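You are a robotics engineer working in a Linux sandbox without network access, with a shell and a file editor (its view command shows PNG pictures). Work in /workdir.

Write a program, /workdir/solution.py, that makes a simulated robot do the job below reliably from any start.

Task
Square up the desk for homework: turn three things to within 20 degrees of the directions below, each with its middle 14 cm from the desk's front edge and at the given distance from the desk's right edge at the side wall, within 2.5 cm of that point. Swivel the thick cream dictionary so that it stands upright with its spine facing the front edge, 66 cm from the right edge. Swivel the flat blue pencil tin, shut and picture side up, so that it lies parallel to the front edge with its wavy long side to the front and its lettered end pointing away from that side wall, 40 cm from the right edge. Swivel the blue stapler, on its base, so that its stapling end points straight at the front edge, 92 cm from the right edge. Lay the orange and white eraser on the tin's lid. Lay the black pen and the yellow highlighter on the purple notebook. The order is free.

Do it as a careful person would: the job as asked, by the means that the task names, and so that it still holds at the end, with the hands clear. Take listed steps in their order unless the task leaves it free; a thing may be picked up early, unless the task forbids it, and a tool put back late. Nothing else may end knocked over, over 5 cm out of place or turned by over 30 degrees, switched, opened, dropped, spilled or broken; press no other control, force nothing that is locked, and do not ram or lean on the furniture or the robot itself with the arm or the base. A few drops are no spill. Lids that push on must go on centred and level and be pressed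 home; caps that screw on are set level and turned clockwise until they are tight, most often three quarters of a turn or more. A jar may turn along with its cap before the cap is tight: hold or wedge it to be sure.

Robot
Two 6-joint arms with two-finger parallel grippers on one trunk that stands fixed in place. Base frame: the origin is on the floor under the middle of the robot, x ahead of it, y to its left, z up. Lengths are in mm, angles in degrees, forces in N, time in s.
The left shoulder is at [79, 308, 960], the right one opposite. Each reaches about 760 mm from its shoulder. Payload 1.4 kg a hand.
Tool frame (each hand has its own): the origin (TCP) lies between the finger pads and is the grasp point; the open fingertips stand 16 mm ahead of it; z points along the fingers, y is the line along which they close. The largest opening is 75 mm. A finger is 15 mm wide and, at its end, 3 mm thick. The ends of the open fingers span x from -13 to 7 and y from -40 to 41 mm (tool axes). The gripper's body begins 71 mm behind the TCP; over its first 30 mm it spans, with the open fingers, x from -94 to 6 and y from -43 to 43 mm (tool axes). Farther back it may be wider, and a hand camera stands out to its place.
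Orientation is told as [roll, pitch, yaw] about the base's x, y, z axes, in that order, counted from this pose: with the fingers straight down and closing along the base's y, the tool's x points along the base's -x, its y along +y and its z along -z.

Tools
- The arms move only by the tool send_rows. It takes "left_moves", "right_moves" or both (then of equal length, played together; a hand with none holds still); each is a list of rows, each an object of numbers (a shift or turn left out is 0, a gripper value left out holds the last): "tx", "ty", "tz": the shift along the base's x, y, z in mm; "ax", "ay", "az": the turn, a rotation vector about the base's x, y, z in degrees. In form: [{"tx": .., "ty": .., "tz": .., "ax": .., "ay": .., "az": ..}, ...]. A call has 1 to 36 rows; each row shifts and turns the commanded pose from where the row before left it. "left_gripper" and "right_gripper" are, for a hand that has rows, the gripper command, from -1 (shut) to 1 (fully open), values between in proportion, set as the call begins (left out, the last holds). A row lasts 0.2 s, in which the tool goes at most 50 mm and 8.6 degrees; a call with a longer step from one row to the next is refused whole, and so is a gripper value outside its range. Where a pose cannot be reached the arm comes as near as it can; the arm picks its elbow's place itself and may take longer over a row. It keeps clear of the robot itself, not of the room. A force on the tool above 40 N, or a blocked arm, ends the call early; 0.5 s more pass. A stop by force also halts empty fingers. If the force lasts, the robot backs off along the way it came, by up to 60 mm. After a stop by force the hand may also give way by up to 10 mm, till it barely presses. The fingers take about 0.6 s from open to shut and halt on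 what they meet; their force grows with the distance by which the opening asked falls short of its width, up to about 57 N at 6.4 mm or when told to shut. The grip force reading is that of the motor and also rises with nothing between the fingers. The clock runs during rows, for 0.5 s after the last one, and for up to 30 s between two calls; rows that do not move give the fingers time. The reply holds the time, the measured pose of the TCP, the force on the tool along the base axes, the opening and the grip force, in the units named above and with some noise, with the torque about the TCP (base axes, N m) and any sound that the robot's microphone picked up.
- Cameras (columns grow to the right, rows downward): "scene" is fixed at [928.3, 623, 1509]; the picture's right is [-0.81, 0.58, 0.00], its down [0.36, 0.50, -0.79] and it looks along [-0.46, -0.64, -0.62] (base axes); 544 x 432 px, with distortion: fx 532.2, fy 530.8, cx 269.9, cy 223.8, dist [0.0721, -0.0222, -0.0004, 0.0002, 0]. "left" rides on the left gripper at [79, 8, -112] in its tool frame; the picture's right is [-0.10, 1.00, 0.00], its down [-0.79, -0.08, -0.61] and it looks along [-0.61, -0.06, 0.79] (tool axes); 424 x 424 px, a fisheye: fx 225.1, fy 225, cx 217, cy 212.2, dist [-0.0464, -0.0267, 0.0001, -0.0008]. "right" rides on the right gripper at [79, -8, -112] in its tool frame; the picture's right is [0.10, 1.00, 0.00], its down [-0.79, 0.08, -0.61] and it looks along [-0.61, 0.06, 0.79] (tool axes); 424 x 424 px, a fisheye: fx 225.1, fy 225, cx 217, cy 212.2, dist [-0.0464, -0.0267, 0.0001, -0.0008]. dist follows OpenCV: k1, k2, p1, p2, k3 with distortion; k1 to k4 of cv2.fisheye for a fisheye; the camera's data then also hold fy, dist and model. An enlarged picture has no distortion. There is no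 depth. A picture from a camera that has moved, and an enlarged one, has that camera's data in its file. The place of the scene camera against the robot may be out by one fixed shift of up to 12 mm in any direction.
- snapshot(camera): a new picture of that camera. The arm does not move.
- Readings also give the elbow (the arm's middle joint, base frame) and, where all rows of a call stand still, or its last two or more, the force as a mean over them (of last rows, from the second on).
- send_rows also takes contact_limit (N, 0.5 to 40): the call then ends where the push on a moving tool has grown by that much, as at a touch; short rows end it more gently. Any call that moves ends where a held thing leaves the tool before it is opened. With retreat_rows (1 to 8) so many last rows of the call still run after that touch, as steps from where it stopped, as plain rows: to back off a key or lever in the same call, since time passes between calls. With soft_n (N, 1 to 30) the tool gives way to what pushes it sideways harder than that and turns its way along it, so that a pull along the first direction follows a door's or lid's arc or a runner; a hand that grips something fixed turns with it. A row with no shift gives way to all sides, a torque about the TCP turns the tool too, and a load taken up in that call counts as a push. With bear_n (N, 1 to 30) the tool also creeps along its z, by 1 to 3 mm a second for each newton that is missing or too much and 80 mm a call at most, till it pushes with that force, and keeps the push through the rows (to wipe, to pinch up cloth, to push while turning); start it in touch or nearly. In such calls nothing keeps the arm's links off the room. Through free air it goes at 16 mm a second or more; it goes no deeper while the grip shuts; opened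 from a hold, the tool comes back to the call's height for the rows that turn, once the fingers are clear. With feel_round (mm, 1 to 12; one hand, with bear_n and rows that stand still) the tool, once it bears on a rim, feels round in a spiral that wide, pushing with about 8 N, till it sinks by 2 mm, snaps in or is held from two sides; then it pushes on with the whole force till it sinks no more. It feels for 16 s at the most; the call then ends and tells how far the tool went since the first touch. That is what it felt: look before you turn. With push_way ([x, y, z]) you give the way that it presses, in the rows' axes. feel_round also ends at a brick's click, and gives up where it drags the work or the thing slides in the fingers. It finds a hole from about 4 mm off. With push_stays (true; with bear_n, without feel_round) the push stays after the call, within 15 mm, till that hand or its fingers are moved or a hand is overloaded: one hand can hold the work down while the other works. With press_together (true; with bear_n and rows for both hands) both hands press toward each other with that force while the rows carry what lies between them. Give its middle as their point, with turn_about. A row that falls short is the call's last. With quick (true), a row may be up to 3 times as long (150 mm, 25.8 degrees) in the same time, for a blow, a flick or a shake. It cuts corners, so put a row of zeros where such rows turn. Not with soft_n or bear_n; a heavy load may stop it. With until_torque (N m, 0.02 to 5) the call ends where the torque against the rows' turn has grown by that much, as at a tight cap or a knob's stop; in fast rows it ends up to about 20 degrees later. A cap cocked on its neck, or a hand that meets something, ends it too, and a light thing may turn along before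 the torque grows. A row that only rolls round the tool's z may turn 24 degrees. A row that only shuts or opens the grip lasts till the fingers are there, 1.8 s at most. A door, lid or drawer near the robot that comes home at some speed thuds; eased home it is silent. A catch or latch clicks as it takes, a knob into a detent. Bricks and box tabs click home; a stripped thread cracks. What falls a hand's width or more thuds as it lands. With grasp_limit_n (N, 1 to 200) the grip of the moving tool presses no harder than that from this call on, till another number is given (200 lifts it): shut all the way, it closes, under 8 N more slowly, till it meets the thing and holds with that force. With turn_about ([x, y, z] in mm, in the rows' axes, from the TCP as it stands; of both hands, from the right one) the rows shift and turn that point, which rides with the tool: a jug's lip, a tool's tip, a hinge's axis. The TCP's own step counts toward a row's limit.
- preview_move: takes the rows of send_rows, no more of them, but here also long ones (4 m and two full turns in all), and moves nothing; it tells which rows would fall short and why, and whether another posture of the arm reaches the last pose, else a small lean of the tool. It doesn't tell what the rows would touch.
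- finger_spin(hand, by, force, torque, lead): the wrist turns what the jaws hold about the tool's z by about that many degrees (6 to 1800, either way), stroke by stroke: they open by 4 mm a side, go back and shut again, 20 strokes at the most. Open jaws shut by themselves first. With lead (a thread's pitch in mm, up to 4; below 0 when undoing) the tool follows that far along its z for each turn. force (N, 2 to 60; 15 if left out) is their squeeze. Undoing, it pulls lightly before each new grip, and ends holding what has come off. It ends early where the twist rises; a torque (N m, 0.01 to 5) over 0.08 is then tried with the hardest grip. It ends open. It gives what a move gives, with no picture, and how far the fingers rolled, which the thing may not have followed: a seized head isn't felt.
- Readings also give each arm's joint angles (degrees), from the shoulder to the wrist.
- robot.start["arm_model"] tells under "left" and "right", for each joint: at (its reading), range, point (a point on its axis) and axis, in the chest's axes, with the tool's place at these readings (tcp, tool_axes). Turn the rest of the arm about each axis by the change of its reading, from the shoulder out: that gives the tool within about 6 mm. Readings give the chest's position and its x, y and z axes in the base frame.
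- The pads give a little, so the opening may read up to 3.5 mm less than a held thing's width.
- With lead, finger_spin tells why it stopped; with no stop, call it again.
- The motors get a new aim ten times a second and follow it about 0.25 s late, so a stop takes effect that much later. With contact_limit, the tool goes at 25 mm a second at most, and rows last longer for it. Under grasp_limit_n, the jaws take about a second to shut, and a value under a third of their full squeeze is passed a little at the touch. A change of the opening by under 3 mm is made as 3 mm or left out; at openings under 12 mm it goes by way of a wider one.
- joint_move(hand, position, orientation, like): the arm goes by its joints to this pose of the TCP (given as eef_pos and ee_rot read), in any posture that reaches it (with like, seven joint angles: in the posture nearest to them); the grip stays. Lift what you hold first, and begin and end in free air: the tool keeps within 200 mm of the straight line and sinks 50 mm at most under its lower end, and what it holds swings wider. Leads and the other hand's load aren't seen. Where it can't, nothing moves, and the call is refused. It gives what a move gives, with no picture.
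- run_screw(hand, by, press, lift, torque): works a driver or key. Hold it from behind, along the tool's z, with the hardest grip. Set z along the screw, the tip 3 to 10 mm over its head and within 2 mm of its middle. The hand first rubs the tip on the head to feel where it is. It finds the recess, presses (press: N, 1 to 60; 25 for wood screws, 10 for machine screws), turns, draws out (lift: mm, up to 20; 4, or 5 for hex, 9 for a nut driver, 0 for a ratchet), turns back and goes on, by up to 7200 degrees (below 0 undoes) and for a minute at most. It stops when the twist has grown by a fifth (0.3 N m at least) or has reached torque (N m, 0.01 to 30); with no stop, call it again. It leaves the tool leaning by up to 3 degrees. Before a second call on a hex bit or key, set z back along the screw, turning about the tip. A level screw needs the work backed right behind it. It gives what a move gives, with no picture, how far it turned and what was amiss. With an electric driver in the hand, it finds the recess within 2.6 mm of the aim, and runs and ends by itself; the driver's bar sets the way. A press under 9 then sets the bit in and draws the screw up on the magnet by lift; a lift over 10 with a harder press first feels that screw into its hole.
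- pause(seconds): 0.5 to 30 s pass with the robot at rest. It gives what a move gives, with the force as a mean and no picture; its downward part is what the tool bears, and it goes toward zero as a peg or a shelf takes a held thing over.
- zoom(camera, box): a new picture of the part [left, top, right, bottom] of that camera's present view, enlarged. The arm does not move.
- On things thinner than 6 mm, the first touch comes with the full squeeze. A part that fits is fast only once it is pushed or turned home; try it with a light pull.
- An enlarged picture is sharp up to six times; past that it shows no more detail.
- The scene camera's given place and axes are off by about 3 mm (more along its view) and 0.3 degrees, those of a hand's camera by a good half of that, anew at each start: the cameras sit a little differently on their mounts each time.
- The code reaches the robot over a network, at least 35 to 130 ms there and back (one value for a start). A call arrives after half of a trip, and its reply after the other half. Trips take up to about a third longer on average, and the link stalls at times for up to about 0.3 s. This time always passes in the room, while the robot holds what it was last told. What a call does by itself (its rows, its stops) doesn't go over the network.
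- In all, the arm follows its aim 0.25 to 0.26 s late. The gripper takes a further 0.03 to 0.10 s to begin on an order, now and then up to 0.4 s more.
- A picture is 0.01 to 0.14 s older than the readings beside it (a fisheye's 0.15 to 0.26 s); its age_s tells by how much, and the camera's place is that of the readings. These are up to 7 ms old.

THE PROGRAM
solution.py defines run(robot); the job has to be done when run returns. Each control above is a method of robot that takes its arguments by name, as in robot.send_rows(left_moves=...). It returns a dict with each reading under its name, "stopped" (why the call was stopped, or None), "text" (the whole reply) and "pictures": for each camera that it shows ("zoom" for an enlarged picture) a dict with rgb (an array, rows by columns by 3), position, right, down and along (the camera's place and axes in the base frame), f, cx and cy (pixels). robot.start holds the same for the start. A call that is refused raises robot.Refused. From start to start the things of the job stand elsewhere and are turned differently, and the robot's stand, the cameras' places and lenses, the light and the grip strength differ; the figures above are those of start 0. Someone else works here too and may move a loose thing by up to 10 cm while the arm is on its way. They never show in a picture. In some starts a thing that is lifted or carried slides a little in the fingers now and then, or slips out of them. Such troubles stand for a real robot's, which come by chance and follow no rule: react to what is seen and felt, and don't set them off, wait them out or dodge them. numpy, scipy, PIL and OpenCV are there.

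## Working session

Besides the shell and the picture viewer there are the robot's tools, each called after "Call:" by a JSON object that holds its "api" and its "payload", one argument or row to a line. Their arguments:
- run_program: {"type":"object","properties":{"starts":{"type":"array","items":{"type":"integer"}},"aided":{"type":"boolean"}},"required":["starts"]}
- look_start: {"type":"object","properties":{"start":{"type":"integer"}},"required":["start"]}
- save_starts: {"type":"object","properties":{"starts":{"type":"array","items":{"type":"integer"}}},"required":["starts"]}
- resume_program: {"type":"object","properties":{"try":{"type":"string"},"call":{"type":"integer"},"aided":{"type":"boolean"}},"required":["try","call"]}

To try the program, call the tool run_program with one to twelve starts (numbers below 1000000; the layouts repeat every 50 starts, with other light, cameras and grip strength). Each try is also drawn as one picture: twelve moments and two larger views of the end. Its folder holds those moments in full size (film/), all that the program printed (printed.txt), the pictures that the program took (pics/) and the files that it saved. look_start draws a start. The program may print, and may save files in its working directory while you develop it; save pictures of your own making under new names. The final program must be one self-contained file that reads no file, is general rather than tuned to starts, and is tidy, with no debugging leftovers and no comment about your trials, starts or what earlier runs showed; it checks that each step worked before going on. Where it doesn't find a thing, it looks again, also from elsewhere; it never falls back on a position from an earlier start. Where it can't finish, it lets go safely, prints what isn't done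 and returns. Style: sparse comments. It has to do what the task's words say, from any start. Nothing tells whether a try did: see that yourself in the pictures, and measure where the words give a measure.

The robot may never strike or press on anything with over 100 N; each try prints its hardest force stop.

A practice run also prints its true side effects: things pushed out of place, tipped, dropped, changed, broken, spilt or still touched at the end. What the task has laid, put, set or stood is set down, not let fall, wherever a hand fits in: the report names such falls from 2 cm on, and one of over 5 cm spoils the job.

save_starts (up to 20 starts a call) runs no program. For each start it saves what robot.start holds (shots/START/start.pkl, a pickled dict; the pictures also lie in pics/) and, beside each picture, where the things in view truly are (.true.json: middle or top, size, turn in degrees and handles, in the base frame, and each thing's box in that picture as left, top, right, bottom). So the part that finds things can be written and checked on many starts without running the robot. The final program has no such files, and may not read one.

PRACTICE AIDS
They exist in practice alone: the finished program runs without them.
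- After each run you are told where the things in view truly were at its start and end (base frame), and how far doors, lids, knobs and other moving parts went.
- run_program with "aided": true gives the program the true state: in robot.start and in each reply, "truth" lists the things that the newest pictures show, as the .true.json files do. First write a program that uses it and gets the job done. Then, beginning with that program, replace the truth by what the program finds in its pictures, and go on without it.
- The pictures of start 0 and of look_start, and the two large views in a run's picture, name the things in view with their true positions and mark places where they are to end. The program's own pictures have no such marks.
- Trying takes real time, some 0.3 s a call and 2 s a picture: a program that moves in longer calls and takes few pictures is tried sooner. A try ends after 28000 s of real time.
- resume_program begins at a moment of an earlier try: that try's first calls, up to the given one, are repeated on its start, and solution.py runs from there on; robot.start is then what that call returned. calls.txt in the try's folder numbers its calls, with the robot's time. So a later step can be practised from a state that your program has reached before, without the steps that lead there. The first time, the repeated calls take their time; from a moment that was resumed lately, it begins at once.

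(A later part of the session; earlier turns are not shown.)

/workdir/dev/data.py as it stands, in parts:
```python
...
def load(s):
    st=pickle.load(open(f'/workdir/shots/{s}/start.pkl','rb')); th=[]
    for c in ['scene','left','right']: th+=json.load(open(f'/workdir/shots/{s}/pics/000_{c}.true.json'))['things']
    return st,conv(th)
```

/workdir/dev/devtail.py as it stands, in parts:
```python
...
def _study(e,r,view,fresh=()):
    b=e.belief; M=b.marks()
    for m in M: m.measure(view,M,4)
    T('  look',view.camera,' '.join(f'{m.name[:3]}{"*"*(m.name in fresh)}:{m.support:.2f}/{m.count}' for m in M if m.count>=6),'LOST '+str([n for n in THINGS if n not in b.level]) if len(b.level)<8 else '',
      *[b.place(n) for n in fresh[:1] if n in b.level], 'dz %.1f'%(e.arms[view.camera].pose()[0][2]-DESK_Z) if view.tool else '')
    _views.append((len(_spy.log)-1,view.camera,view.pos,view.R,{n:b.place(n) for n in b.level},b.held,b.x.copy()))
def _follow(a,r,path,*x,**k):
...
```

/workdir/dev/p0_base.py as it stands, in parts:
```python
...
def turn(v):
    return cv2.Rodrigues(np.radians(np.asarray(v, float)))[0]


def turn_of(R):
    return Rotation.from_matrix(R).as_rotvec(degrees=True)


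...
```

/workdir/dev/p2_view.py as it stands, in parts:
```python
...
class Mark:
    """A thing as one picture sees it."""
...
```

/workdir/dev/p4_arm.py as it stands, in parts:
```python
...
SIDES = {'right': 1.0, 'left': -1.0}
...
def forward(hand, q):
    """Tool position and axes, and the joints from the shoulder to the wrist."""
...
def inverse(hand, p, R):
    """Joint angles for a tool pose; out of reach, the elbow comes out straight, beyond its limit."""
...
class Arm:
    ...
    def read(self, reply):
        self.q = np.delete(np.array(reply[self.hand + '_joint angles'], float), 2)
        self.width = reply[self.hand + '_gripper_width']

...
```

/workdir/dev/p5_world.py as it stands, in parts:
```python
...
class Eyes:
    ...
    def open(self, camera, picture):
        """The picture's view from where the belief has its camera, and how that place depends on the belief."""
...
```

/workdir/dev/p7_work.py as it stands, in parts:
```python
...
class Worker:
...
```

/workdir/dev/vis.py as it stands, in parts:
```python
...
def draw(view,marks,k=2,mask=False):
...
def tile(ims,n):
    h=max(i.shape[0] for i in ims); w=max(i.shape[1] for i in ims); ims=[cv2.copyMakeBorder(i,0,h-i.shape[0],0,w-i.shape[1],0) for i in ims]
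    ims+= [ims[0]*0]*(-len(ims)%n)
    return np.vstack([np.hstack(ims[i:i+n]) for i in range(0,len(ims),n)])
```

```bash
cd /workdir; cut -c1-230 runs/008_start0/trace.txt | sed -n 1,400p | awk '$1>=60' | head -150
```

```text
60       TRUTH eraser [395.  -7. 786.   3.] -> [396. -11. 786.   3.]
60     grip (0, 15) 21.5 11.2
61       TRUTH eraser [396. -11. 786.   3.] -> [395.  -9. 822.   3.]
61     move r 4 err [ 0.7  0.2 -1.2] dq [-0.1  0.4 -0.4  0.2 -0.1 -0.1] F [ 0. -0. -3.] w 21.5 
62       TRUTH eraser [395.  -9. 822.   3.] -> [ 498. -127.  826.   81.]
63       TRUTH eraser [ 498. -127.  826.   81.] -> [ 511. -143.  827.   91.]
63     move r 42 err [ 0.6 -0.5  0.6] dq [-0.1  0.4 -0.9  0.8  0.  -0. ] F [-12.  -2.  -1.] w 21.5 
64   look right des:0.76/46 boo:0.77/13 tin*:0.96/116  [ 516.2 -152.5  270.5    0. ] dz 57.9
65       TRUTH eraser [ 511. -143.  827.   91.] -> [ 512. -145.  811.   90.]
65     move r 5 err [0.2 1.5 5.8] dq [ 0.1 -0.2 -1.   1.2 -0.2  0.1] F [4. 0. 4.] w 21.5 
66       TRUTH tin [ 513. -144.  791.  -90.] -> [ 510. -143.  791.  -90.]
66       TRUTH eraser [ 512. -145.  811.   90.] -> [ 509. -144.  811.   90.]
66     grip (41,) 40.6 0.0
67     move r 3 err [ 0.8 -0.6 -2. ] dq [-0.1  0.6 -0.6  0.3  0.   0. ] F [ 2.  0. -2.] w 40.6 
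68     move r 3 err [-1.6  0.6 -0.6] dq [ 0.1 -0.2  0.4 -0.2  0.   0.1] F [5. 1. 1.] w 40.6 
69   look right des:0.37/45 boo:0.98/19 tin:0.96/109 era*:0.97/31  [ 513.2 -152.1   89.8   25. ] dz 108.4
69 PLAN book right lean 60 tip [-24.   0. 175.] skew 0.0 cost 3.4 [556.6  83.1  44.5   0. ] -> [513.6 105.2  -0.2   0. ]
70     move r 19 err [-0.8 -0.6 -0.4] dq [-0.1 -0.1 -0.   0.3 -0.4  0.1] F [-1. -2.  0.] w 74.5 
71   look right des:0.88/15 boo*:0.79/101 sta:0.48/36  [551.9  89.1  52.1   0. ] dz 278.0
72     move r 4 err [0.6 0.4 3.6] dq [ 0.  -0.2 -0.1 -0.3  0.1  0.2] F [-6. -3. -2.] w 74.5 
73   look right des:0.84/15 boo*:0.88/113 LOST ['stapler'] [560.5  83.3  44.3   0. ] dz 238.1
74     move r 1 err [-0.3 -0.1  0.1] dq [ 0.   0.  -0.1  0.2  0.   0.1] F [-3. -3. -1.] w 74.5 
75     move r 3 err [ 1.5  2.1 -0.5] dq [ 0.1  0.7 -0.9  0.3 -0.2 -0.2] F [ 0.  0. -3.] w 74.5 
76   look right des:0.68/17 boo*:0.88/96 LOST ['stapler'] [560.7  84.9  45.8   0. ] dz 282.9
77     move r 12 err [-3.2  0.5 -0.4] dq [ 0.3 -0.3  0.5  0.2  0.2  0.5] F [-0.  1. -0.] w 74.5 
78   look scene des:0.92/131 boo:0.97/79 not:0.99/154 tin:0.95/94 hig:0.97/72 era:0.89/28 pen:0.72/68 LOST ['stapler'] 
79   look scene des:0.91/102 boo:0.93/291 not:1.00/111 tin:0.97/79 hig:0.99/61 era:0.86/24 pen:0.79/58 LOST ['stapler'] 
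80   look scene des:0.97/118 boo:0.89/238 not:1.00/23 tin:0.97/64 era:0.79/20 pen:0.83/20 sta:0.94/93  
81   look scene des:0.97/144 boo:0.89/243 tin:0.98/6 sta:0.94/95  
81 PLAN book right lean 60 tip [-24.   0. 175.] skew 0.0 cost 3.4 [557.1  84.   44.8   0. ] -> [514.1 104.4  -0.2   0. ]
82     move r 12 err [0.8 2.3 4.1] dq [ 0.2 -0.  -0.3 -0.5  0.3  0. ] F [-5. -4. -2.] w 74.5 
83   look right des:0.55/14 boo*:0.87/98 sta:0.46/37  [554.9  84.3  45.2   0. ] dz 284.4
84     move r 4 err [-0.3 -1.9 -1.5] dq [-0.2 -0.2  0.4 -0.  -0.3 -0. ] F [-0.  0.  2.] w 74.5 
85   look right des:0.98/12 boo*:0.87/118 LOST ['stapler'] [557.3  84.3  45.1   0. ] dz 233.3
86     move r 1 err [ 0.1 -1.3 -0.5] dq [-0.1  0.  -0.1  0.4  0.  -0.1] F [-1. -1. -1.] w 74.5 
87     move r 3 err [1.8 0.9 0.8] dq [-0.   0.5 -0.9  0.4 -0.1 -0.1] F [-0. -1. -3.] w 74.5 
88   look right des:1.00/14 boo*:0.89/100 LOST ['stapler'] [558.3  84.3  45.2   0. ] dz 280.7
89     move r 12 err [-0.7 -0.1 -2.9] dq [ 0.1 -0.3  1.  -0.8  0.2  0.2] F [2. 2. 0.] w 74.5 
90   look scene des:0.91/131 boo:0.98/79 not:0.99/154 tin:0.97/93 hig:0.97/72 era:0.87/28 pen:0.77/68 LOST ['stapler'] 
91   look scene des:0.92/103 boo:0.92/291 not:1.00/111 tin:0.97/79 hig:0.99/61 era:0.91/24 pen:0.80/58 LOST ['stapler'] 
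92   look scene des:0.97/118 boo:0.88/237 not:1.00/24 tin:0.98/64 era:0.75/20 pen:0.85/20 sta:0.94/93  
93   look scene des:0.97/144 boo:0.89/243 tin:0.97/6 sta:0.94/95  
93 PLAN book right lean 60 tip [-24.   0. 175.] skew 0.0 cost 3.4 [557.   83.9  44.8   0. ] -> [514.2 104.7  -0.2   0. ]
94     move r 12 err [ 0.9 -0.1  1.7] dq [-0.1  0.1 -0.3  0.1 -0.3 -0.2] F [-3. -3. -1.] w 74.5 
95   look right des:0.42/14 boo*:0.88/99 sta:0.49/36  [554.8  85.3  45.3   0. ] dz 281.8
96     move r 4 err [ 2.2 -1.6  1.8] dq [-0.2 -0.  -0.2 -0.1  0.1 -0.1] F [-3. -1. -1.] w 74.5 
97   look right des:0.65/11 boo*:0.86/113 LOST ['stapler'] [556.3  86.4  44.4   0. ] dz 236.5
98     move r 1 err [ 0.6 -0.8 -0. ] dq [-0.1 -0.   0.  -0.   0.   0. ] F [ 0. -0.  0.] w 74.5 
99     move r 3 err [ 0.5 -1.5 -2.4] dq [-0.2 -0.   0.4 -0.2 -0.1 -0.2] F [ 1. -0. -3.] w 74.5 
100   look right des:0.91/13 boo*:0.89/101 LOST ['stapler'] [557.3  84.9  45.    0. ] dz 279.6
101     move r 12 err [-2.4 -1.5  0.9] dq [-0.1 -0.4  0.3  0.3  0.1 -0.1] F [5. 0. 2.] w 74.5 
102   look scene des:0.92/131 boo:0.97/79 not:0.99/154 tin:0.97/93 hig:0.97/72 era:0.87/28 pen:0.76/68 LOST ['stapler'] 
103   look scene des:0.91/104 boo:0.92/291 not:1.00/111 tin:0.97/79 hig:0.99/61 era:0.91/24 pen:0.82/58 LOST ['stapler'] 
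104   look scene des:0.97/118 boo:0.88/237 not:1.00/24 tin:0.98/64 era:0.75/20 pen:0.85/22 sta:0.94/93  
105   look scene des:0.98/144 boo:0.90/243 tin:0.97/6 sta:0.94/95  
105 PLAN book right lean 60 tip [-24.   0. 175.] skew 0.0 cost 3.4 [557.   83.8  44.8   0. ] -> [514.2 104.9  -0.2   0. ]
106     move r 12 err [1.3 1.7 1.4] dq [ 0.   0.3 -0.5 -0.1 -0.1 -0. ] F [-4. -4. -1.] w 74.5 
107   look right des:0.56/14 boo*:0.88/99 sta:0.47/37  [555.8  84.1  45.2   0. ] dz 281.3
108     move r 4 err [-0.5 -0.7  0. ] dq [-0.   0.1 -0.4  0.8 -0.   0.3] F [-4. -2. -0.] w 74.5 
109   look right des:0.94/12 boo*:0.86/115 LOST ['stapler'] [557.9  83.9  44.4   0. ] dz 235.2
110     move r 1 err [0.2 1.  2. ] dq [ 0.1 -0.1  0.  -0.3  0.1 -0.1] F [0. 1. 0.] w 74.5 
111     move r 3 err [ 1.5 -0.3  1.2] dq [-0.2  0.1 -0.1 -0.2 -0.2 -0.1] F [-0.  1. -2.] w 74.5 
112   look right des:0.99/13 boo*:0.70/135 LOST ['stapler'] [547.3  90.5  56.7   0. ] dz 281.3
113     move r 12 err [-1.2 -1.8 -2.3] dq [-0.2 -0.3  0.9 -0.5  0.1 -0.3] F [4. 2. 1.] w 74.5 
114   look scene des:0.92/131 boo:0.24/120 not:1.00/154 tin:0.80/116 hig:0.97/71 era:0.90/28 pen:0.76/68 LOST ['stapler'] 
115   look scene des:0.91/104 not:1.00/111 tin:0.97/79 hig:0.99/61 era:0.91/24 pen:0.82/58 boo:0.93/290 LOST ['stapler'] 
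116   look scene des:0.97/117 not:1.00/24 tin:0.98/64 era:0.75/20 pen:0.86/22 boo:0.89/237 sta:0.94/93  
117   look scene des:0.97/144 tin:0.98/6 boo:0.89/243 sta:0.94/95  
117 PLAN book right lean 60 tip [-24.   0. 175.] skew 0.0 cost 3.4 [556.9  83.6  44.7   0. ] -> [514.3 105.1  -0.2   0. ]
118     move r 12 err [-0.4  3.6 -0.5] dq [ 0.3  0.3 -0.3 -0.2  0.   0.1] F [-4. -4. -3.] w 74.5 
119   look right des:0.43/14 boo*:0.76/101 sta:0.48/37  [548.3  89.7  53.2   0. ] dz 279.5
120     move r 4 err [ 0.  -1.2  0.9] dq [-0.1 -0.3  0.4 -0.3 -0.  -0.2] F [-4. -2. -1.] w 74.5 
121   look right des:0.95/17 boo*:0.87/116 LOST ['stapler'] [552.8  90.9  52.6   0. ] dz 236.1
122     move r 1 err [-1.   0.3 -0.7] dq [ 0.1 -0.   0.   0.2  0.1  0.1] F [ 1.  0. -0.] w 74.5 
123     move r 3 err [-0.4  0.9 -1.3] dq [ 0.1  0.2 -0.2  0.3 -0.2 -0.2] F [-1. -0. -3.] w 74.5 
124   look right des:0.99/18 boo*:0.90/99 LOST ['stapler'] [558.7  83.6  44.9   0. ] dz 280.1
125     move r 12 err [-1.6 -0.5  0.3] dq [ 0.1 -0.1  0.1  0.3  0.3  0.4] F [3. 1. 1.] w 74.5 
126   look scene des:0.92/131 not:1.00/154 tin:0.97/93 hig:0.97/71 era:0.87/28 pen:0.77/68 boo:0.97/80 LOST ['stapler'] 
127   look scene des:0.92/104 not:1.00/110 tin:0.97/78 hig:0.99/61 era:0.90/24 pen:0.82/58 boo:0.92/289 LOST ['stapler'] 
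128   look scene des:0.97/117 not:1.00/24 tin:0.98/64 era:0.77/20 pen:0.85/21 boo:0.88/237 sta:0.94/93  
129   look scene des:0.98/144 tin:0.98/6 boo:0.90/243 sta:0.94/95  
129 PLAN book right lean 60 tip [-24.   0. 175.] skew 0.0 cost 3.4 [557.   83.8  44.7   0. ] -> [514.3 105.2  -0.2   0. ]
130     move r 12 err [1.7 2.1 2.7] dq [ 0.1  0.4 -1.   0.1  0.1 -0.1] F [-3. -2. -0.] w 74.5 
131   look right des:0.21/14 boo*:0.88/98 sta:0.49/37  [553.9  85.   45.5   0. ] dz 282.8
132     move r 4 err [-0.8 -0.5  0.8] dq [-0.1 -0.2  0.1  0.2 -0.2  0.1] F [-0.  0.  2.] w 74.5 
133   look right des:0.46/13 boo*:0.85/115 LOST ['stapler'] [556.1  86.1  45.    0. ] dz 235.4
134     move r 1 err [ 0.5 -1.3  0.7] dq [-0.1 -0.1  0.   0.1  0.1  0. ] F [-0. -0. -1.] w 74.5 
135     move r 3 err [-0.4  0.3 -0.6] dq [-0.1  0.   0.   0.  -0.4 -0.1] F [7. 4. 2.] w 74.5 
136   look right des:0.79/14 boo*:0.90/100 LOST ['stapler'] [556.7  84.9  45.3   0. ] dz 279.9
137     move r 12 err [ 0.6 -3.3 -1.8] dq [-0.4  0.   0.4 -0.3  0.4 -0.3] F [3. 1. 2.] w 74.5 
138   look scene des:0.92/131 not:1.00/154 tin:0.97/93 hig:0.97/71 era:0.86/28 pen:0.76/68 boo:0.97/80 LOST ['stapler'] 
139   look scene des:0.91/104 not:1.00/110 tin:0.97/78 hig:0.99/61 era:0.90/24 pen:0.83/58 boo:0.92/289 LOST ['stapler'] 
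140   look scene des:0.97/117 not:1.00/24 tin:0.98/64 era:0.77/20 pen:0.86/22 boo:0.89/237 sta:0.94/93  
141   look scene des:0.98/144 tin:0.98/6 boo:0.90/243 sta:0.94/95  
141 PLAN book right lean 60 tip [-24.   0. 175.] skew 0.0 cost 3.4 [557.   83.8  44.7   0. ] -> [514.3 105.3  -0.2   0. ]
142     move r 12 err [-2.1  2.9  2.6] dq [ 0.3 -0.1 -0.2  0.1 -0.1  0.2] F [-4. -3. -2.] w 74.5 
143   look right des:0.39/14 boo*:0.76/100 sta:0.48/37  [548.8  89.2  52.4   0. ] dz 282.4
144     move r 4 err [-0.8 -0.9 -0.8] dq [ 0.  -0.4  0.8 -0.5  0.2 -0.1] F [-4. -1.  0.] w 74.5 
145   look right des:0.86/17 boo*:0.87/116 LOST ['stapler'] [552.2  91.6  52.5   0. ] dz 234.2
146     move r 1 err [0.2 0.2 0. ] dq [ 0.   0.   0.1 -0.2  0.   0. ] F [1. 1. 0.] w 74.5 
147     move r 3 err [ 1.5 -0.8 -0.6] dq [-0.1  0.4 -0.8  0.7  0.  -0. ] F [-3. -2. -5.] w 74.5 
148   look right des:0.97/18 boo*:0.90/100 LOST ['stapler'] [558.1  82.9  45.    0. ] dz 279.6
149     move r 12 err [-0.7  0.1 -1.6] dq [ 0.1  0.1  0.3 -0.1  0.1  0.1] F [4. 1. 1.] w 74.5 
150   look scene des:0.92/131 not:1.00/154 tin:0.97/93 hig:0.97/71 era:0.86/28 pen:0.75/68 boo:0.97/80 LOST ['stapler'] 
151   look scene des:0.91/104 not:1.00/110 tin:0.97/78 hig:0.99/61 era:0.90/24 pen:0.83/58 boo:0.92/289 LOST ['stapler'] 
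152   look scene des:0.97/117 not:1.00/24 tin:0.98/64 era:0.77/20 pen:0.86/22 boo:0.88/237 sta:0.94/93  
153   look scene des:0.97/144 tin:0.98/6 boo:0.90/243 sta:0.94/95  
153 PLAN book right lean 60 tip [-24.   0. 175.] skew 0.0 cost 3.4 [557.   83.8  44.7   0. ] -> [514.4 105.4  -0.2   0. ]
154     move r 12 err [-1.3  1.   3.9] dq [ 0.1 -0.4  0.1 -0.2 -0.3  0. ] F [-1.  1.  0.] w 74.5 
155   look right des:0.45/13 boo*:0.88/98 LOST ['stapler'] [555.5  86.3  44.9   0. ] dz 284.6
156     move r 1 err [ 0.4 -0.9 -0.3] dq [-0.1 -0.   0.   0.1  0.   0. ] F [-2.  0. -1.] w 74.5 
157     move r 3 err [1.1 0.  0.1] dq [-0.   0.1  0.1 -0.3  0.  -0.1] F [-2. -0. -3.] w 74.5 
158   look right des:0.83/14 boo*:0.90/80 sta:0.69/33  [556.4  84.4  44.8   0. ] dz 330.3
158 PLAN book right lean 60 tip [-24.   0. 175.] skew 0.0 cost 3.4 [556.4  84.4  44.8   0. ] -> [514.4 105.4  -0.2   0. ]
159     move r 2 err [-0.4 -0.7 -1.5] dq [-0.  -0.   0.2  0.1  0.1  0.2] F [-3. -3. -2.] w 74.5 
160   look right des:0.82/14 boo*:0.89/101 sta:0.66/35  [556.3  87.3  45.9   0. ] dz 278.1
161     move r 4 err [1.4 0.  3.1] dq [-0.1  0.1 -0.7  0.3 -0.1 -0.3] F [-1. -1.  1.] w 74.5 
162   look right des:0.88/12 boo*:0.90/113 sta:0.66/36  [554.3  89.8  49.5   0. ] dz 237.6
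163     move r 1 err [-0.7 -0.7 -0.1] dq [ 0.1 -0.2  0.2  0.   0.3  0.1] F [-6. -4. -1.] w 74.5 
164     move r 3 err [ 0.1  0.1 -0.4] dq [-0.   0.1 -0.2  0.1 -0.1  0.2] F [-1.  0.  1.] w 74.5 
165     move r 4 err [-0.1  0.  -0.4] dq [ 0.1 -0.1  0.3 -0.3  0.2 -0. ] F [ 0. -0.  1.] w 74.5 
166   look right des:0.84/16 boo:0.95/107 sta:0.64/35  dz 182.3
167     grip (0, 200) 52.8 57.1
168       TRUTH book [553.  93. 888.  45.] -> [551.  91. 888.  46.]
168     move r 3 err [ -1.6  -3.9 -12.4] dq [-0.1  0.5  0.7  0.5  0.2 -0.5] F [-3. -2. -6.] w 52.8 
169     move r 3 err [ -2.4  -3.3 -11.7] dq [-0.   0.5  0.4  1.   0.2 -0.6] F [-1. -0. -5.] w 52.8 load 1.2
170     move r 3 err [ -1.8  -4.2 -11.7] dq [-0.1  0.5  0.4  1.   0.2 -0.6] F [ 1.  1. -6.] w 52.8 load 2.4
171     move r 3 err [ -2.5  -4.1 -11.4] dq [-0.   0.5  0.1  1.6  0.4 -0.6] F [ 1.  0. -8.] w 52.8 load 3.6
172     move r 3 err [ -1.7  -4.8 -10.1] dq [-0.1  0.4  0.1  1.5  0.4 -0.6] F [ 3.  2. -7.] w 52.8 load 4.7
173     move r 3 err [ -2.6  -3.9 -10.9] dq [-0.   0.5  0.   1.7  0.3 -0.7] F [-3. -3. -9.] w 52.8 load 5.7
174     move r 2 err [-1.3 -5.6 -9.9] dq [-0.2  0.4  0.   1.7  0.3 -0.7] F [ 1.  2. -9.] w 52.8 load 6.8
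175       TRUTH book [550.  89. 888.  46.] -> [512. 105. 888.  10.]
176       TRUTH book [512. 105. 888.  10.] -> [505. 113. 888.  -1.]
176     move r 55 err [-6.  -0.4 -9.2] dq [ 0.  -0.3  1.2  0.9 -2.   0.3] F [-2. -6. -9.] w 52.2 load 6.8
177       TRUTH book [505. 113. 888.  -1.] -> [503. 111. 888.  -1.]
177     move r 2 err [ 4.1 -0.8  6.8] dq [-0.4 -0.  -1.3  0.8 -0.2  0.5] F [ 6.  8. -3.] w 52.2 load 6.8
178     move r 1 err [ 1.  -0.1 -2.7] dq [-0.2  0.1  0.3 -0.4 -0.5 -0.1] F [-0. -2. -1.] w 52.2 
179     grip (75,) 75.1 0.0
180     move r 6 err [ 1.3 -1.2  0.9] dq [-0.2 -0.3  0.4 -0.4 -0.1 -0.1] F [-4. -7. -2.] w 75.1 
181     move r 3 err [2.3 0.1 0. ] dq [-0.3  0.3 -0.5  0.  -0.4  0. ] F [ 1.  1. -1.] w 75.1 
182   look right tin:0.99/8 boo*:0.78/135 sta:0.53/8  [498.9 100.2  -0.1   0. ] dz 282.5
182 PLAN book left lean 35 tip [  0.   0. 175.] skew 0.0 cost 0.2 [498.9 100.2  -0.1   0. ] -> [514.3 105.4  -0.2   0. ]
183     move r 18 err [-2.  -2.  -0.5] dq [-0.1 -0.1  0.3  0.3  0.3 -0.1] F [1. 1. 1.] w 75.1 
184     move l 16 err [-0.7 -0.6 -0.3] dq [ 0.2 -0.4  0.7 -0.5  0.2  0.1] F [-3.  2. -3.] w 75.1 
185   look left not:0.80/23 tin:0.97/52 hig:0.95/10 era:0.91/13 pen:0.98/11 sta:0.67/30 boo*:0.81/128  [508.5 101.9 357.5   0. ] dz 282.6
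186     move l 4 err [-2.4  1.3 -4.8] dq [-0.2 -0.   0.7  0.1 -0.5 -0.4] F [-6.  2. -2.] w 75.1 
187   look left not:0.92/20 tin:0.98/57 hig:0.94/10 era:0.91/14 pen:1.00/12 sta:0.63/20 boo*:0.73/147  [510.9 102.2  -0.7   0. ] dz 235.5
188     move l 1 err [0.5 0.6 1. ] dq [-0.1 -0.2  0.2 -0.3 -0.   0.1] F [-4.  3. -3.] w 75.1 
189     move l 3 err [ 0.7 -0.8  2.3] dq [ 0.1 -0.4  0.3 -0.6  0.2  0. ] F [ 0.  1. -2.] w 75.1 
190   look left des:0.24/6 not:0.80/26 tin:0.98/53 hig:0.97/13 era:0.91/13 pen:0.94/15 sta:0.71/25 boo*:0.82/128  [508.6 101.8 358.1   0. ] dz 286.4
```

```bash
cd /workdir; cut -c1-230 runs/008_start0/trace.txt | awk '$1>=190' | head -150; ls runs/008_start0 runs/008_start0/pics | head -30
```

```text
190   look left des:0.24/6 not:0.80/26 tin:0.98/53 hig:0.97/13 era:0.91/13 pen:0.94/15 sta:0.71/25 boo*:0.82/128  [508.6 101.8 358.1   0. ] dz 286.4
190 PLAN stapler left lean 15 tip [20.  0.  4.] skew 0.0 cost 0.5 [492.  346.7 307.    0. ] -> [515.3 365.4 359.8   0. ]
191     move l 17 err [ 0.3  1.8 -2.9] dq [-0.2  0.7 -0.5  0.3  0.  -0. ] F [2. 1. 1.] w 75.1 
192   look left des:0.78/70 sta*:0.92/72 boo:0.94/35  [489.  331.6 309.9   0. ] dz 128.0
193     move l 1 err [-0.2  0.7  2.8] dq [-0.1 -0.1 -0.5  0.6  0.   0.1] F [-4. -1. -2.] w 75.1 
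194     move l 3 err [-1.3  2.3  2. ] dq [-0.4  0.  -0.5  0.7  0.   0.2] F [4. 0. 0.] w 75.1 
195   look left des:0.96/70 sta*:0.97/59 boo:0.89/34  [489.  331.5 310.    0. ] dz 174.7
195 PLAN stapler left lean 15 tip [20.  0.  4.] skew 0.0 cost 0.5 [489.  331.5 310.    0. ] -> [515.2 365.4 359.8   0. ]
196     move l 3 err [4.  1.7 2.2] dq [-0.1  0.3 -0.8 -0.   0.1 -0.3] F [-0.  0.  1.] w 75.1 
197   look left des:0.66/74 sta*:0.90/73 boo:0.96/46  [490.1 330.7 309.7   0. ] dz 133.4
198     move l 4 err [ 2.5 -1.8  1.1] dq [ 0.2  0.3 -0.8  0.3 -0.2  0.1] F [-6.  0.  0.] w 75.1 
199   look left des:0.87/71 sta*:0.86/94 boo:0.78/44  [487.4 330.9 309.5   0. ] dz 87.3
200     move l 1 err [-2.4  1.5 -3.6] dq [-0.2  0.1  0.6 -0.3 -0.1  0.1] F [ 5. -1. -1.] w 75.1 
201     move l 1 err [0.3 0.3 3.7] dq [ 0.1 -0.3 -0.4  0.5  0.2 -0.1] F [ 4.  1. -0.] w 75.1 
202     move l 1 err [-0.7  0.2 -1.7] dq [-0.1 -0.2  0.7 -0.7 -0.3  0.1] F [2. 0. 1.] w 75.1 
203     move l 3 err [-1.1 -0.5 -0.5] dq [ 0.2 -0.3  0.5 -0.3  0.2 -0.1] F [ 1. -0.  1.] w 75.1 
204     move l 6 err [-0.6 -0.6  1.7] dq [ 0.1 -0.2 -0.1  0.5 -0.1 -0.1] F [-1.  1.  2.] w 75.1 
205   look left des:0.48/63 sta:0.75/108  dz 20.0
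206     grip (0, 25) 37.4 22.4
207       TRUTH stapler [483. 341. 796. -50.] -> [508. 369. 796.  -1.]
207     move l 25 err [-6.  -3.5 -0.9] dq [ 0.3  0.1 -0.1  1.6 -0.2 -0.3] F [-5. -1. -0.] w 37.7 
208     grip (75,) 74.5 0.1
209     move l 7 err [-0.7 -1.9 -1.1] dq [0.2 0.1 0.  0.1 0.  0.1] F [ 1. -0. -2.] w 74.5 
210     move l 3 err [-1.  -1.  -0.8] dq [ 0.1  0.2 -0.2  0.5 -0.2 -0.4] F [6. 0. 1.] w 74.5 
211   look left des:0.64/61 sta*:0.82/71 boo:0.81/88  [510.5 362.   -0.2   0. ] dz 131.8
211 PLAN none []
212     move l 10 err [-1.1 -0.   1.5] dq [ 0.1 -0.4  0.1  0.1  0.3  0. ] F [4. 0. 2.] w 74.5 
213   look scene des:0.92/145 not:1.00/154 tin*:0.98/104 hig*:0.97/71 era*:0.87/28 boo*:0.91/90  [ 573.1 -440.8  175.6   13. ] 
214   look scene des:0.90/81 not:1.00/76 tin*:0.97/88 hig*:0.98/61 era*:0.90/24 pen*:0.92/59 boo*:0.92/307  [ 573.1 -440.8  175.5   13. ] 
215   look scene des:0.95/97 not:1.00/14 tin*:0.98/72 era*:0.81/20 pen*:0.75/17 sta*:0.95/81 boo*:0.93/251  [ 573.1 -440.8  175.5   13. ] 
216   look scene des:0.98/125 tin*:1.00/14 sta*:0.95/83 boo*:0.94/257  [ 573.1 -440.8  175.5   13. ] 
216 PLAN none ['pen']
runs/008_start0:
calls.txt
film
film.png
log.pkl
pics
printed.txt
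solution.py
trace.txt

runs/008_start0/pics:
000_left.json
000_left.png
000_right.json
000_right.png
000_scene.json
000_scene.png
001_zoom.json
001_zoom.png
002_zoom.json
002_zoom.png
003_zoom.json
003_zoom.png
004_zoom.json
004_zoom.png
005_zoom.json
005_zoom.png
008_right.json
008_right.png
010_right.json
```

```bash
cd /workdir/dev; cat vis.py; cat t9.py; cat t14.py; cat data.py
```

```text
exec(''.join(open(f'/workdir/dev/{n}.py').read() for n in ('p0_base','p1_shapes','p2_view','p3_find','p4_arm','p5_world','p6_plan','p7_work')))
import pickle,kin0
from data import *
np.set_printoptions(suppress=True,linewidth=200,precision=1)
def draw(view,marks,k=2,mask=False):
    im=np.clip(255*(view.rgb/255)**.75,0,255).astype(np.uint8)[:,:,::-1]; im=cv2.resize(im,None,fx=k,fy=k,interpolation=cv2.INTER_CUBIC)
    for m in marks:
        e=m.measure(view,marks,4)
        if e is None: continue
        uv=view.project(placed(e[0],m.pose,m.z))
        for a,b,w in zip(uv,e[1],e[3]):
            good=w>.5 and np.linalg.norm(a-b)<1.5
            cv2.circle(im,tuple(int(round(v)) for v in (a+.5)*k-.5),1,(0,255,0) if good else (0,0,255),-1)
    return im
def truthmarks(T):
    T={k:v.copy() for k,v in T.items()}
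    off={'highlighter':(5.5,0),'pen':(-4,1.0),'notebook':(0,-3.5),'tin':(0,1.0)}
    for k,o in off.items():
        if k in T: T[k][:2]+=(about_z(T[k][2])@[*o,0])[:2]
    return [Mark(k,v) for k,v in T.items()]
def handview(pic,h,r,gain):
    p,R=kin0.pose(r,h); v=View(pic,gain); return View(pic,gain,((p-v.pos)@v.R,v.R.T@R),r[h+'_gripper_width'])
def tile(ims,n):
    h=max(i.shape[0] for i in ims); w=max(i.shape[1] for i in ims); ims=[cv2.copyMakeBorder(i,0,h-i.shape[0],0,w-i.shape[1],0) for i in ims]
    ims+= [ims[0]*0]*(-len(ims)%n)
    return np.vstack([np.hstack(ims[i:i+n]) for i in range(0,len(ims),n)])
from vis import *
import glob,sys,time
class Replay:
    def __init__(s,log): s.log=log; s.start=log[0][2]; s.k=0
    def __getattr__(s,name):
        def call(**kw):
            s.k+=1; assert s.log[s.k][0]==name; return s.log[s.k][2]
        return call
ims=[]
for d in sorted(glob.glob('../runs/007_*')):
    s=int(d.split('start')[1]); 
    if len(sys.argv)>1 and str(s) not in sys.argv[1:]: continue
    _,T=load(s); TM={m.name:m.pose for m in truthmarks(T)}
    robot=Replay(pickle.load(open(d+'/log.pkl','rb')))
    belief=Belief(); arms={h:Arm(robot,h,belief) for h in SIDES}; eyes=Eyes(robot,belief,arms)
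    st=eyes.study
    def study(view,fresh=()):
        r=st(view,fresh); 
        if len(sys.argv)>1: print(view.camera,r); ims.append(draw(view,belief.marks(),1))
        elif view.camera!='scene': print('  ',view.camera,r,end='')
        return r
    eyes.study=study; eyes.survey()
    e={n:belief[n]-TM[n] for n in belief.level}; m=np.median(list(e.values()),0)*[1,1,0]
    for n in e: e[n]-=m; e[n][2]=wrap(e[n][2],SHAPES[n].ends)
    print('\n',s,'shift',m[:2],'missing',[n for n in THINGS if n not in e],{n[:4]:v.round().astype(int).tolist() for n,v in e.items() if np.abs(v).max()>2.5},{n[:4]:round(float(v),2) for n,v in belief.sure.items() if v<2 and SHAPES[n].ends==360})
if ims: cv2.imwrite('../v/m.png',tile(ims,3))
from vis import *
import sys,time
class R0:
    def __init__(s,st): s.start=st
for s in [int(a) for a in sys.argv[1:]] or [a for a in ALL if a<50]:
    st,T=load(s); w=Worker(R0(st)); b=w.belief; t0=time.time()
    for m in truthmarks(T): b.put(m.name,m.pose,0); b.sure[m.name]=3
    out=[]
    for k in range(12):
        plan=w.choose()
        if plan is None: break
        a=plan.arm; g=GRIPS[plan.name]; up=depth(plan.name,plan.grasp)+CLEAR
        for o in w.arms.values():
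            if o is not a: o.q=o.home
        way=w.planner.way(a,a.q,a.solve(*hover(a,*tool_at(plan.grasp,raised(plan.route[0],up)))),g.opening)
        lean=np.degrees(np.arccos(-plan.grasp[1][2,2])); bend=np.linalg.norm((plan.route[13]-(plan.route[0]+plan.route[-1])/2)[:3])
        b.move(plan.name,plan.route[-1]); w.fixes[plan.name]+=1; a.q=a.solve(*tool_at(plan.grasp,raised(plan.route[-1],up)))
        out.append(f"{plan.name[:4]}:{a.hand[0]}{lean:.0f}{'s%d'%plan.skew if plan.skew else ''}({plan.cost:.0f})"+(f" bend{bend:.0f}" if bend>1 else '')+(f" miss{w.miss(plan.name):.1f}" if w.miss(plan.name)>(.7 if plan.name in LAY else .1) else '')+(' NOWAY' if way is None else '+'*(len(way)-2)))
    print(s,', '.join(out),w.undone() or '',round(time.time()-t0))
import pickle,json,os,numpy as np
ALL=sorted(int(x) for x in os.listdir('/workdir/shots') if os.path.exists(f'/workdir/shots/{x}/start.pkl'))
NAMES={'book':'book','blue pencil tin':'tin','stapler':'stapler','eraser':'eraser','pen':'pen','highlighter':'highlighter','notebook':'notebook'}
def conv(things):
    T={}
    for t in things:
        if t['name'] in NAMES: T[NAMES[t['name']]]=np.array([*t['centre'][:2],t['yaw']+(90 if t['name'] in('book','notebook') else 0)],float)
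        if t['name']=='desk front strip': T['desk']=np.array([t['top'][0]-135,t['top'][1]-690,0.])
    return T
def load(s):
    st=pickle.load(open(f'/workdir/shots/{s}/start.pkl','rb')); th=[]
    for c in ['scene','left','right']: th+=json.load(open(f'/workdir/shots/{s}/pics/000_{c}.true.json'))['things']
    return st,conv(th)
```

```bash
cd /workdir/dev; cat > t15.py <<'E'
from vis import *
import sys
log,views=pickle.load(open(sys.argv[1]+'/log.pkl','rb'))
for hand in SIDES:
    q=np.delete(np.array(log[0][2][hand+'_joint angles'],float),2); p,R,_=forward(hand,q)
    D,TAU=[],[]
    for k,(n,kw,r) in enumerate(log):
        if n!='send_rows' or hand+'_moves' not in kw: continue
        for m in kw[hand+'_moves']:
            p=p+[m['tx'],m['ty'],m['tz']]; R=turn([m['ax'],m['ay'],m['az']])@R
        qc=inverse(hand,p,R); q=np.delete(np.array(r[hand+'_joint angles'],float),2)
        p0,R0,_=forward(hand,q); J=np.array([np.r_[(a-p0),np.radians(turn_of(b@R0.T))*1000] for a,b in zip(*forward(hand,q+np.degrees(1e-3)*np.eye(6))[:2])])
        w=np.r_[r[hand+'_force'],r[hand+'_torque']]
        D.append(qc-q); TAU.append(-J@w)
        if 166<=k<=179 and hand=='right': print(k,(qc-q).round(2),np.array2string(-J@w,precision=2),np.array2string(w,precision=2))
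    D,TAU=np.array(D),np.array(TAU)
    for j in range(6):
        a,b=np.polyfit(np.radians(D[:,j]),TAU[:,j],1); print(hand,j,'K %.1f off %.2f res %.2f'%(a,b,np.std(TAU[:,j]-a*np.radians(D[:,j])-b)),'range',D[:,j].min().round(1),D[:,j].max().round(1))
E
python3 t15.py ../runs/008_start0; grep -i -n "book" ../shots/0/pics/000_scene.true.json | head -3; cat ../runs/008_start0/printed.txt
```

```text
167 [-0.   0.5  0.5 -0.3 -0.  -0.5] [-0.31  0.16 -0.52 -0.46  0.22 -0.16] [-2.5  -1.4   0.4   0.07  0.15  0.04]
168 [ 0.1 -1.2 -0.8 -0.5 -0.7  0.4] [ 0.02 -2.89 -2.82 -1.26 -0.11  0.11] [-2.8  -2.2  -5.6   0.09 -0.34 -0.02]
169 [ 0.2 -1.7 -0.9 -2.5 -0.8  0.9] [-0.3  -2.89 -2.27 -0.89 -0.06  0.11] [-1.   -0.1  -5.4   0.01 -0.26 -0.02]
170 [ 0.1 -2.2 -1.3 -3.1 -0.8  0.9] [-0.25 -3.5  -2.3  -0.82 -0.11  0.13] [ 0.7   1.1  -6.2  -0.09 -0.17 -0.01]
171 [ 0.2 -2.7 -1.3 -4.3 -1.1  0.9] [ 0.22 -4.2  -2.87 -1.03 -0.22  0.17] [ 0.9   0.2  -7.6   0.   -0.23  0.02]
172 [ 0.1 -3.1 -1.7 -4.8 -1.2  0.9] [ 0.06 -3.79 -2.01 -0.51 -0.23  0.22] [ 2.9   2.1  -6.7  -0.11 -0.2   0.02]
173 [ 0.2 -3.6 -1.9 -5.5 -1.2  1. ] [ 0.14 -4.72 -4.32 -1.97 -0.13  0.12] [-3.1  -2.8  -8.7   0.07 -0.28  0.03]
174 [ 0.2 -3.9 -1.8 -6.1 -1.2  1. ] [-0.58 -5.07 -3.15 -0.98 -0.06  0.16] [ 1.4   2.3  -9.2   0.   -0.31  0.01]
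175 [ 0.1 -2.  -2.6 -5.3  3.5 -0. ] [ 1.16 -4.52 -4.85 -2.5  -0.    0.17] [-4.1  -7.1  -8.5   0.2   0.06  0.16]
176 [ 0.2 -1.8 -3.2 -3.2  5.2  0.1] [ 1.55 -4.92 -4.34 -2.06  0.29  0.16] [-1.9  -6.1  -9.1   0.21  0.17  0.16]
177 [ 0.6 -3.3  0.4 -4.   3.4 -0.9] [-0.5  -2.17  0.33  1.05  1.1  -0.31] [ 6.3   7.5  -3.4   0.01  0.37  0.06]
178 [ 0.2 -0.1  0.1 -0.1  0.4  0.1] [ 0.94 -0.51 -0.75 -0.49 -0.27  0.14] [-0.1  -2.4  -0.9  -0.04  0.    0.  ]
179 [ 0.3 -0.   0.1 -0.1  0.4  0.1] [ 0.09  0.01  0.06  0.05 -0.   -0.03] [ 0.3   0.1   0.    0.02  0.01 -0.01]
right 0 K 39.0 off -0.02 res 0.37 range -0.5 0.6
right 1 K 62.1 off -0.18 res 1.13 range -3.9 1.8
right 2 K 90.4 off -0.57 res 1.15 range -3.2 1.5
right 3 K 9.7 off -0.16 res 1.04 range -6.1 0.7
right 4 K 5.4 off 0.02 res 0.15 range -1.2 5.2
right 5 K 9.1 off -0.02 res 0.13 range -0.9 1.0
left 0 K 37.2 off 0.01 res 0.28 range -0.3 0.3
left 1 K -5.3 off -0.07 res 0.58 range -1.1 0.9
left 2 K 63.7 off 0.02 res 0.92 range -1.7 0.9
left 3 K 21.3 off -0.10 res 0.91 range -1.0 1.4
left 4 K 13.3 off -0.02 res 0.10 range -0.3 0.6
left 5 K -4.0 off 0.03 res 0.08 range -0.4 0.7
1:{"time_s": 0.0, "things": [{"name": "book", "centre": [553.0, 93.0, 887.0], "size": [52.0, 150.0, 215.0], "yaw": -45.0, "tilt": 0, "foot_top_z": [780.0, 995.0], "box": [235, 198, 284, 352]}, {"name": "desk front strip", "top": [505.0, 140.0, 780.0], "size": [1240.0, 250.0], "yaw": -90.0}, {"name": "stapler", "centre": [484.0, 342.0, 796.0], "size": [150.0, 38.0, 32.0], "yaw": -50.0, "tilt": 0, "foot_top_z": [780.0, 812.0], "box": [341, 376, 440, 416]}, {"name": "highlighter", "centre": [405.0, -219.0, 788.0], "size": [17.0, 17.0, 109.0], "yaw": -100.0, "tilt": 90, "foot_top_z": [780.0, 797.0], "box": [230, 194, 249, 221]}, {"name": "notebook", "centre": [578.0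, -407.0, 786.0], "size": [155.0, 210.0, 13.0], "yaw": -94.0, "tilt": 0, "foot_top_z": [780.0, 793.0], "box": [80, 164, 186, 224]}, {"name": "blue pencil tin", "centre": [529.0, -132.0, 791.0], "size": [230.0, 68.0, 22.0], "yaw": -40.0, "tilt": 0, "foot_top_z": [780.0, 802.0], "box": [154, 246, 236, 259]}, {"name": "eraser", "centre": [395.0, -7.0, 786.0], "size": [62.0, 22.0, 12.0], "yaw": 3.0, "tilt": 0, "foot_top_z": [780.0, 792.0], "box": [283, 242, 312, 263]}, {"name": "pen", "centre": [414.0, -422.0, 785.0], "size": [142.0, 12.0, 10.0], "yaw": 70.0, "tilt": 0, "foot_top_z": [780.0, 790.0], "box": [186, 154, 198, 183]}, {"name": "highlighter cap", "centre": [396.0, -267.0, 788.0], "size": [17.0, 17.0, 38.0], "yaw": -101.0, "tilt": 90, "foot_top_z": [780.0, 797.0], "box": [224, 186, 236, 199]}, {"name": "stapler arm", "centre": [485.0, 341.0, 821.0], "handles": [[458.0, 373.0, 836.0]], "moves": "turns", "axis": [-0.77, -0.64, 0.0], "pivot": [522.0, 297.0, 804.0], "now": -0.0, "shut_open": [0.0, 9.0], "box": [345, 363, 441, 398]}, {"name": "pencil tin lid", "centre": [530.0, -130.0, 804.0], "handles": [[492.0, -144.0, 803.0]], "moves": "turns", "axis": [-0.77, 0.64, 0.0], "pivot": [551.0, -105.0, 798.0], "now": -0.0, "shut_open": [0.0, 130.0], "box": [153, 228, 242, 252]}]}
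Not done: pen
calls 217 pics 92 cpu 48
```

```bash
cd /workdir/dev; sed -i 's/b.held,b.x.copy()))/b.held,b.x.copy(),b.P.astype(np.float32),dict(b.sure),list(fresh)))/' devtail.py
cat > rp.py <<'E'
from vis import *
import sys
class R0:
    def __init__(s,st): s.start=st
def state(run,call):
    """worker with the belief as it was before the picture of this call, and that picture's view"""
    log,views=pickle.load(open(run+'/log.pkl','rb'))
    w=Worker(R0(log[0][2])); b=w.belief
    v=[v for v in views if v[0]<call][-1]
    b.x=v[6].copy(); b.level={n:p[3] for n,p in v[4].items()}; b.held=v[5]
    if len(v)>7: b.P=v[7].astype(float); b.sure=dict(v[8])
    else:
        b.P=b.P*0.05; b.sure={n:3 for n in b.level}
    for n,kw,r in log[:call+1]:
        for a in w.arms.values():
            if a.hand+'_joint angles' in r: a.read(r)
    n,kw,r=log[call]; view=None
    if n in('zoom','snapshot'): view=w.eyes.open(kw['camera'],r['pictures']['zoom' if n=='zoom' else kw['camera']])
    return w,view,log,views
def after(run,call,k=2):
    """the picture of this call with the marks as they were believed after it"""
    w,view,log,views=state(run,call); v=[v for v in views if v[0]==call][-1]; view.pos,view.R=v[2],v[3]
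    return draw(view,[Mark(n,p[:3],p[3]) for n,p in v[4].items()],k)
if __name__=='__main__':
    calls=[int(a) for a in sys.argv[2:]]
    cv2.imwrite('../v/m.png',tile([after(sys.argv[1],c,2 if len(calls)<3 else 1) for c in calls],min(3,len(calls))))
E
python3 - <<'E'
from rp import *
log,views=pickle.load(open('../runs/008_start0/log.pkl','rb'))
for v in views[-6:]: print(v[0],v[4].get('pen'))
E
python3 rp.py ../runs/008_start0 213 214
```

```text
205 [ 560.1 -381.8  159.3   13. ]
211 [ 560.1 -381.8  159.3   13. ]
213 [ 629.8 -349.4  175.7    0. ]
214 [ 595.6 -329.2  175.4   13. ]
215 [ 596.5 -329.5  174.2   13. ]
216 [ 596.5 -329.5  174.2   13. ]
```

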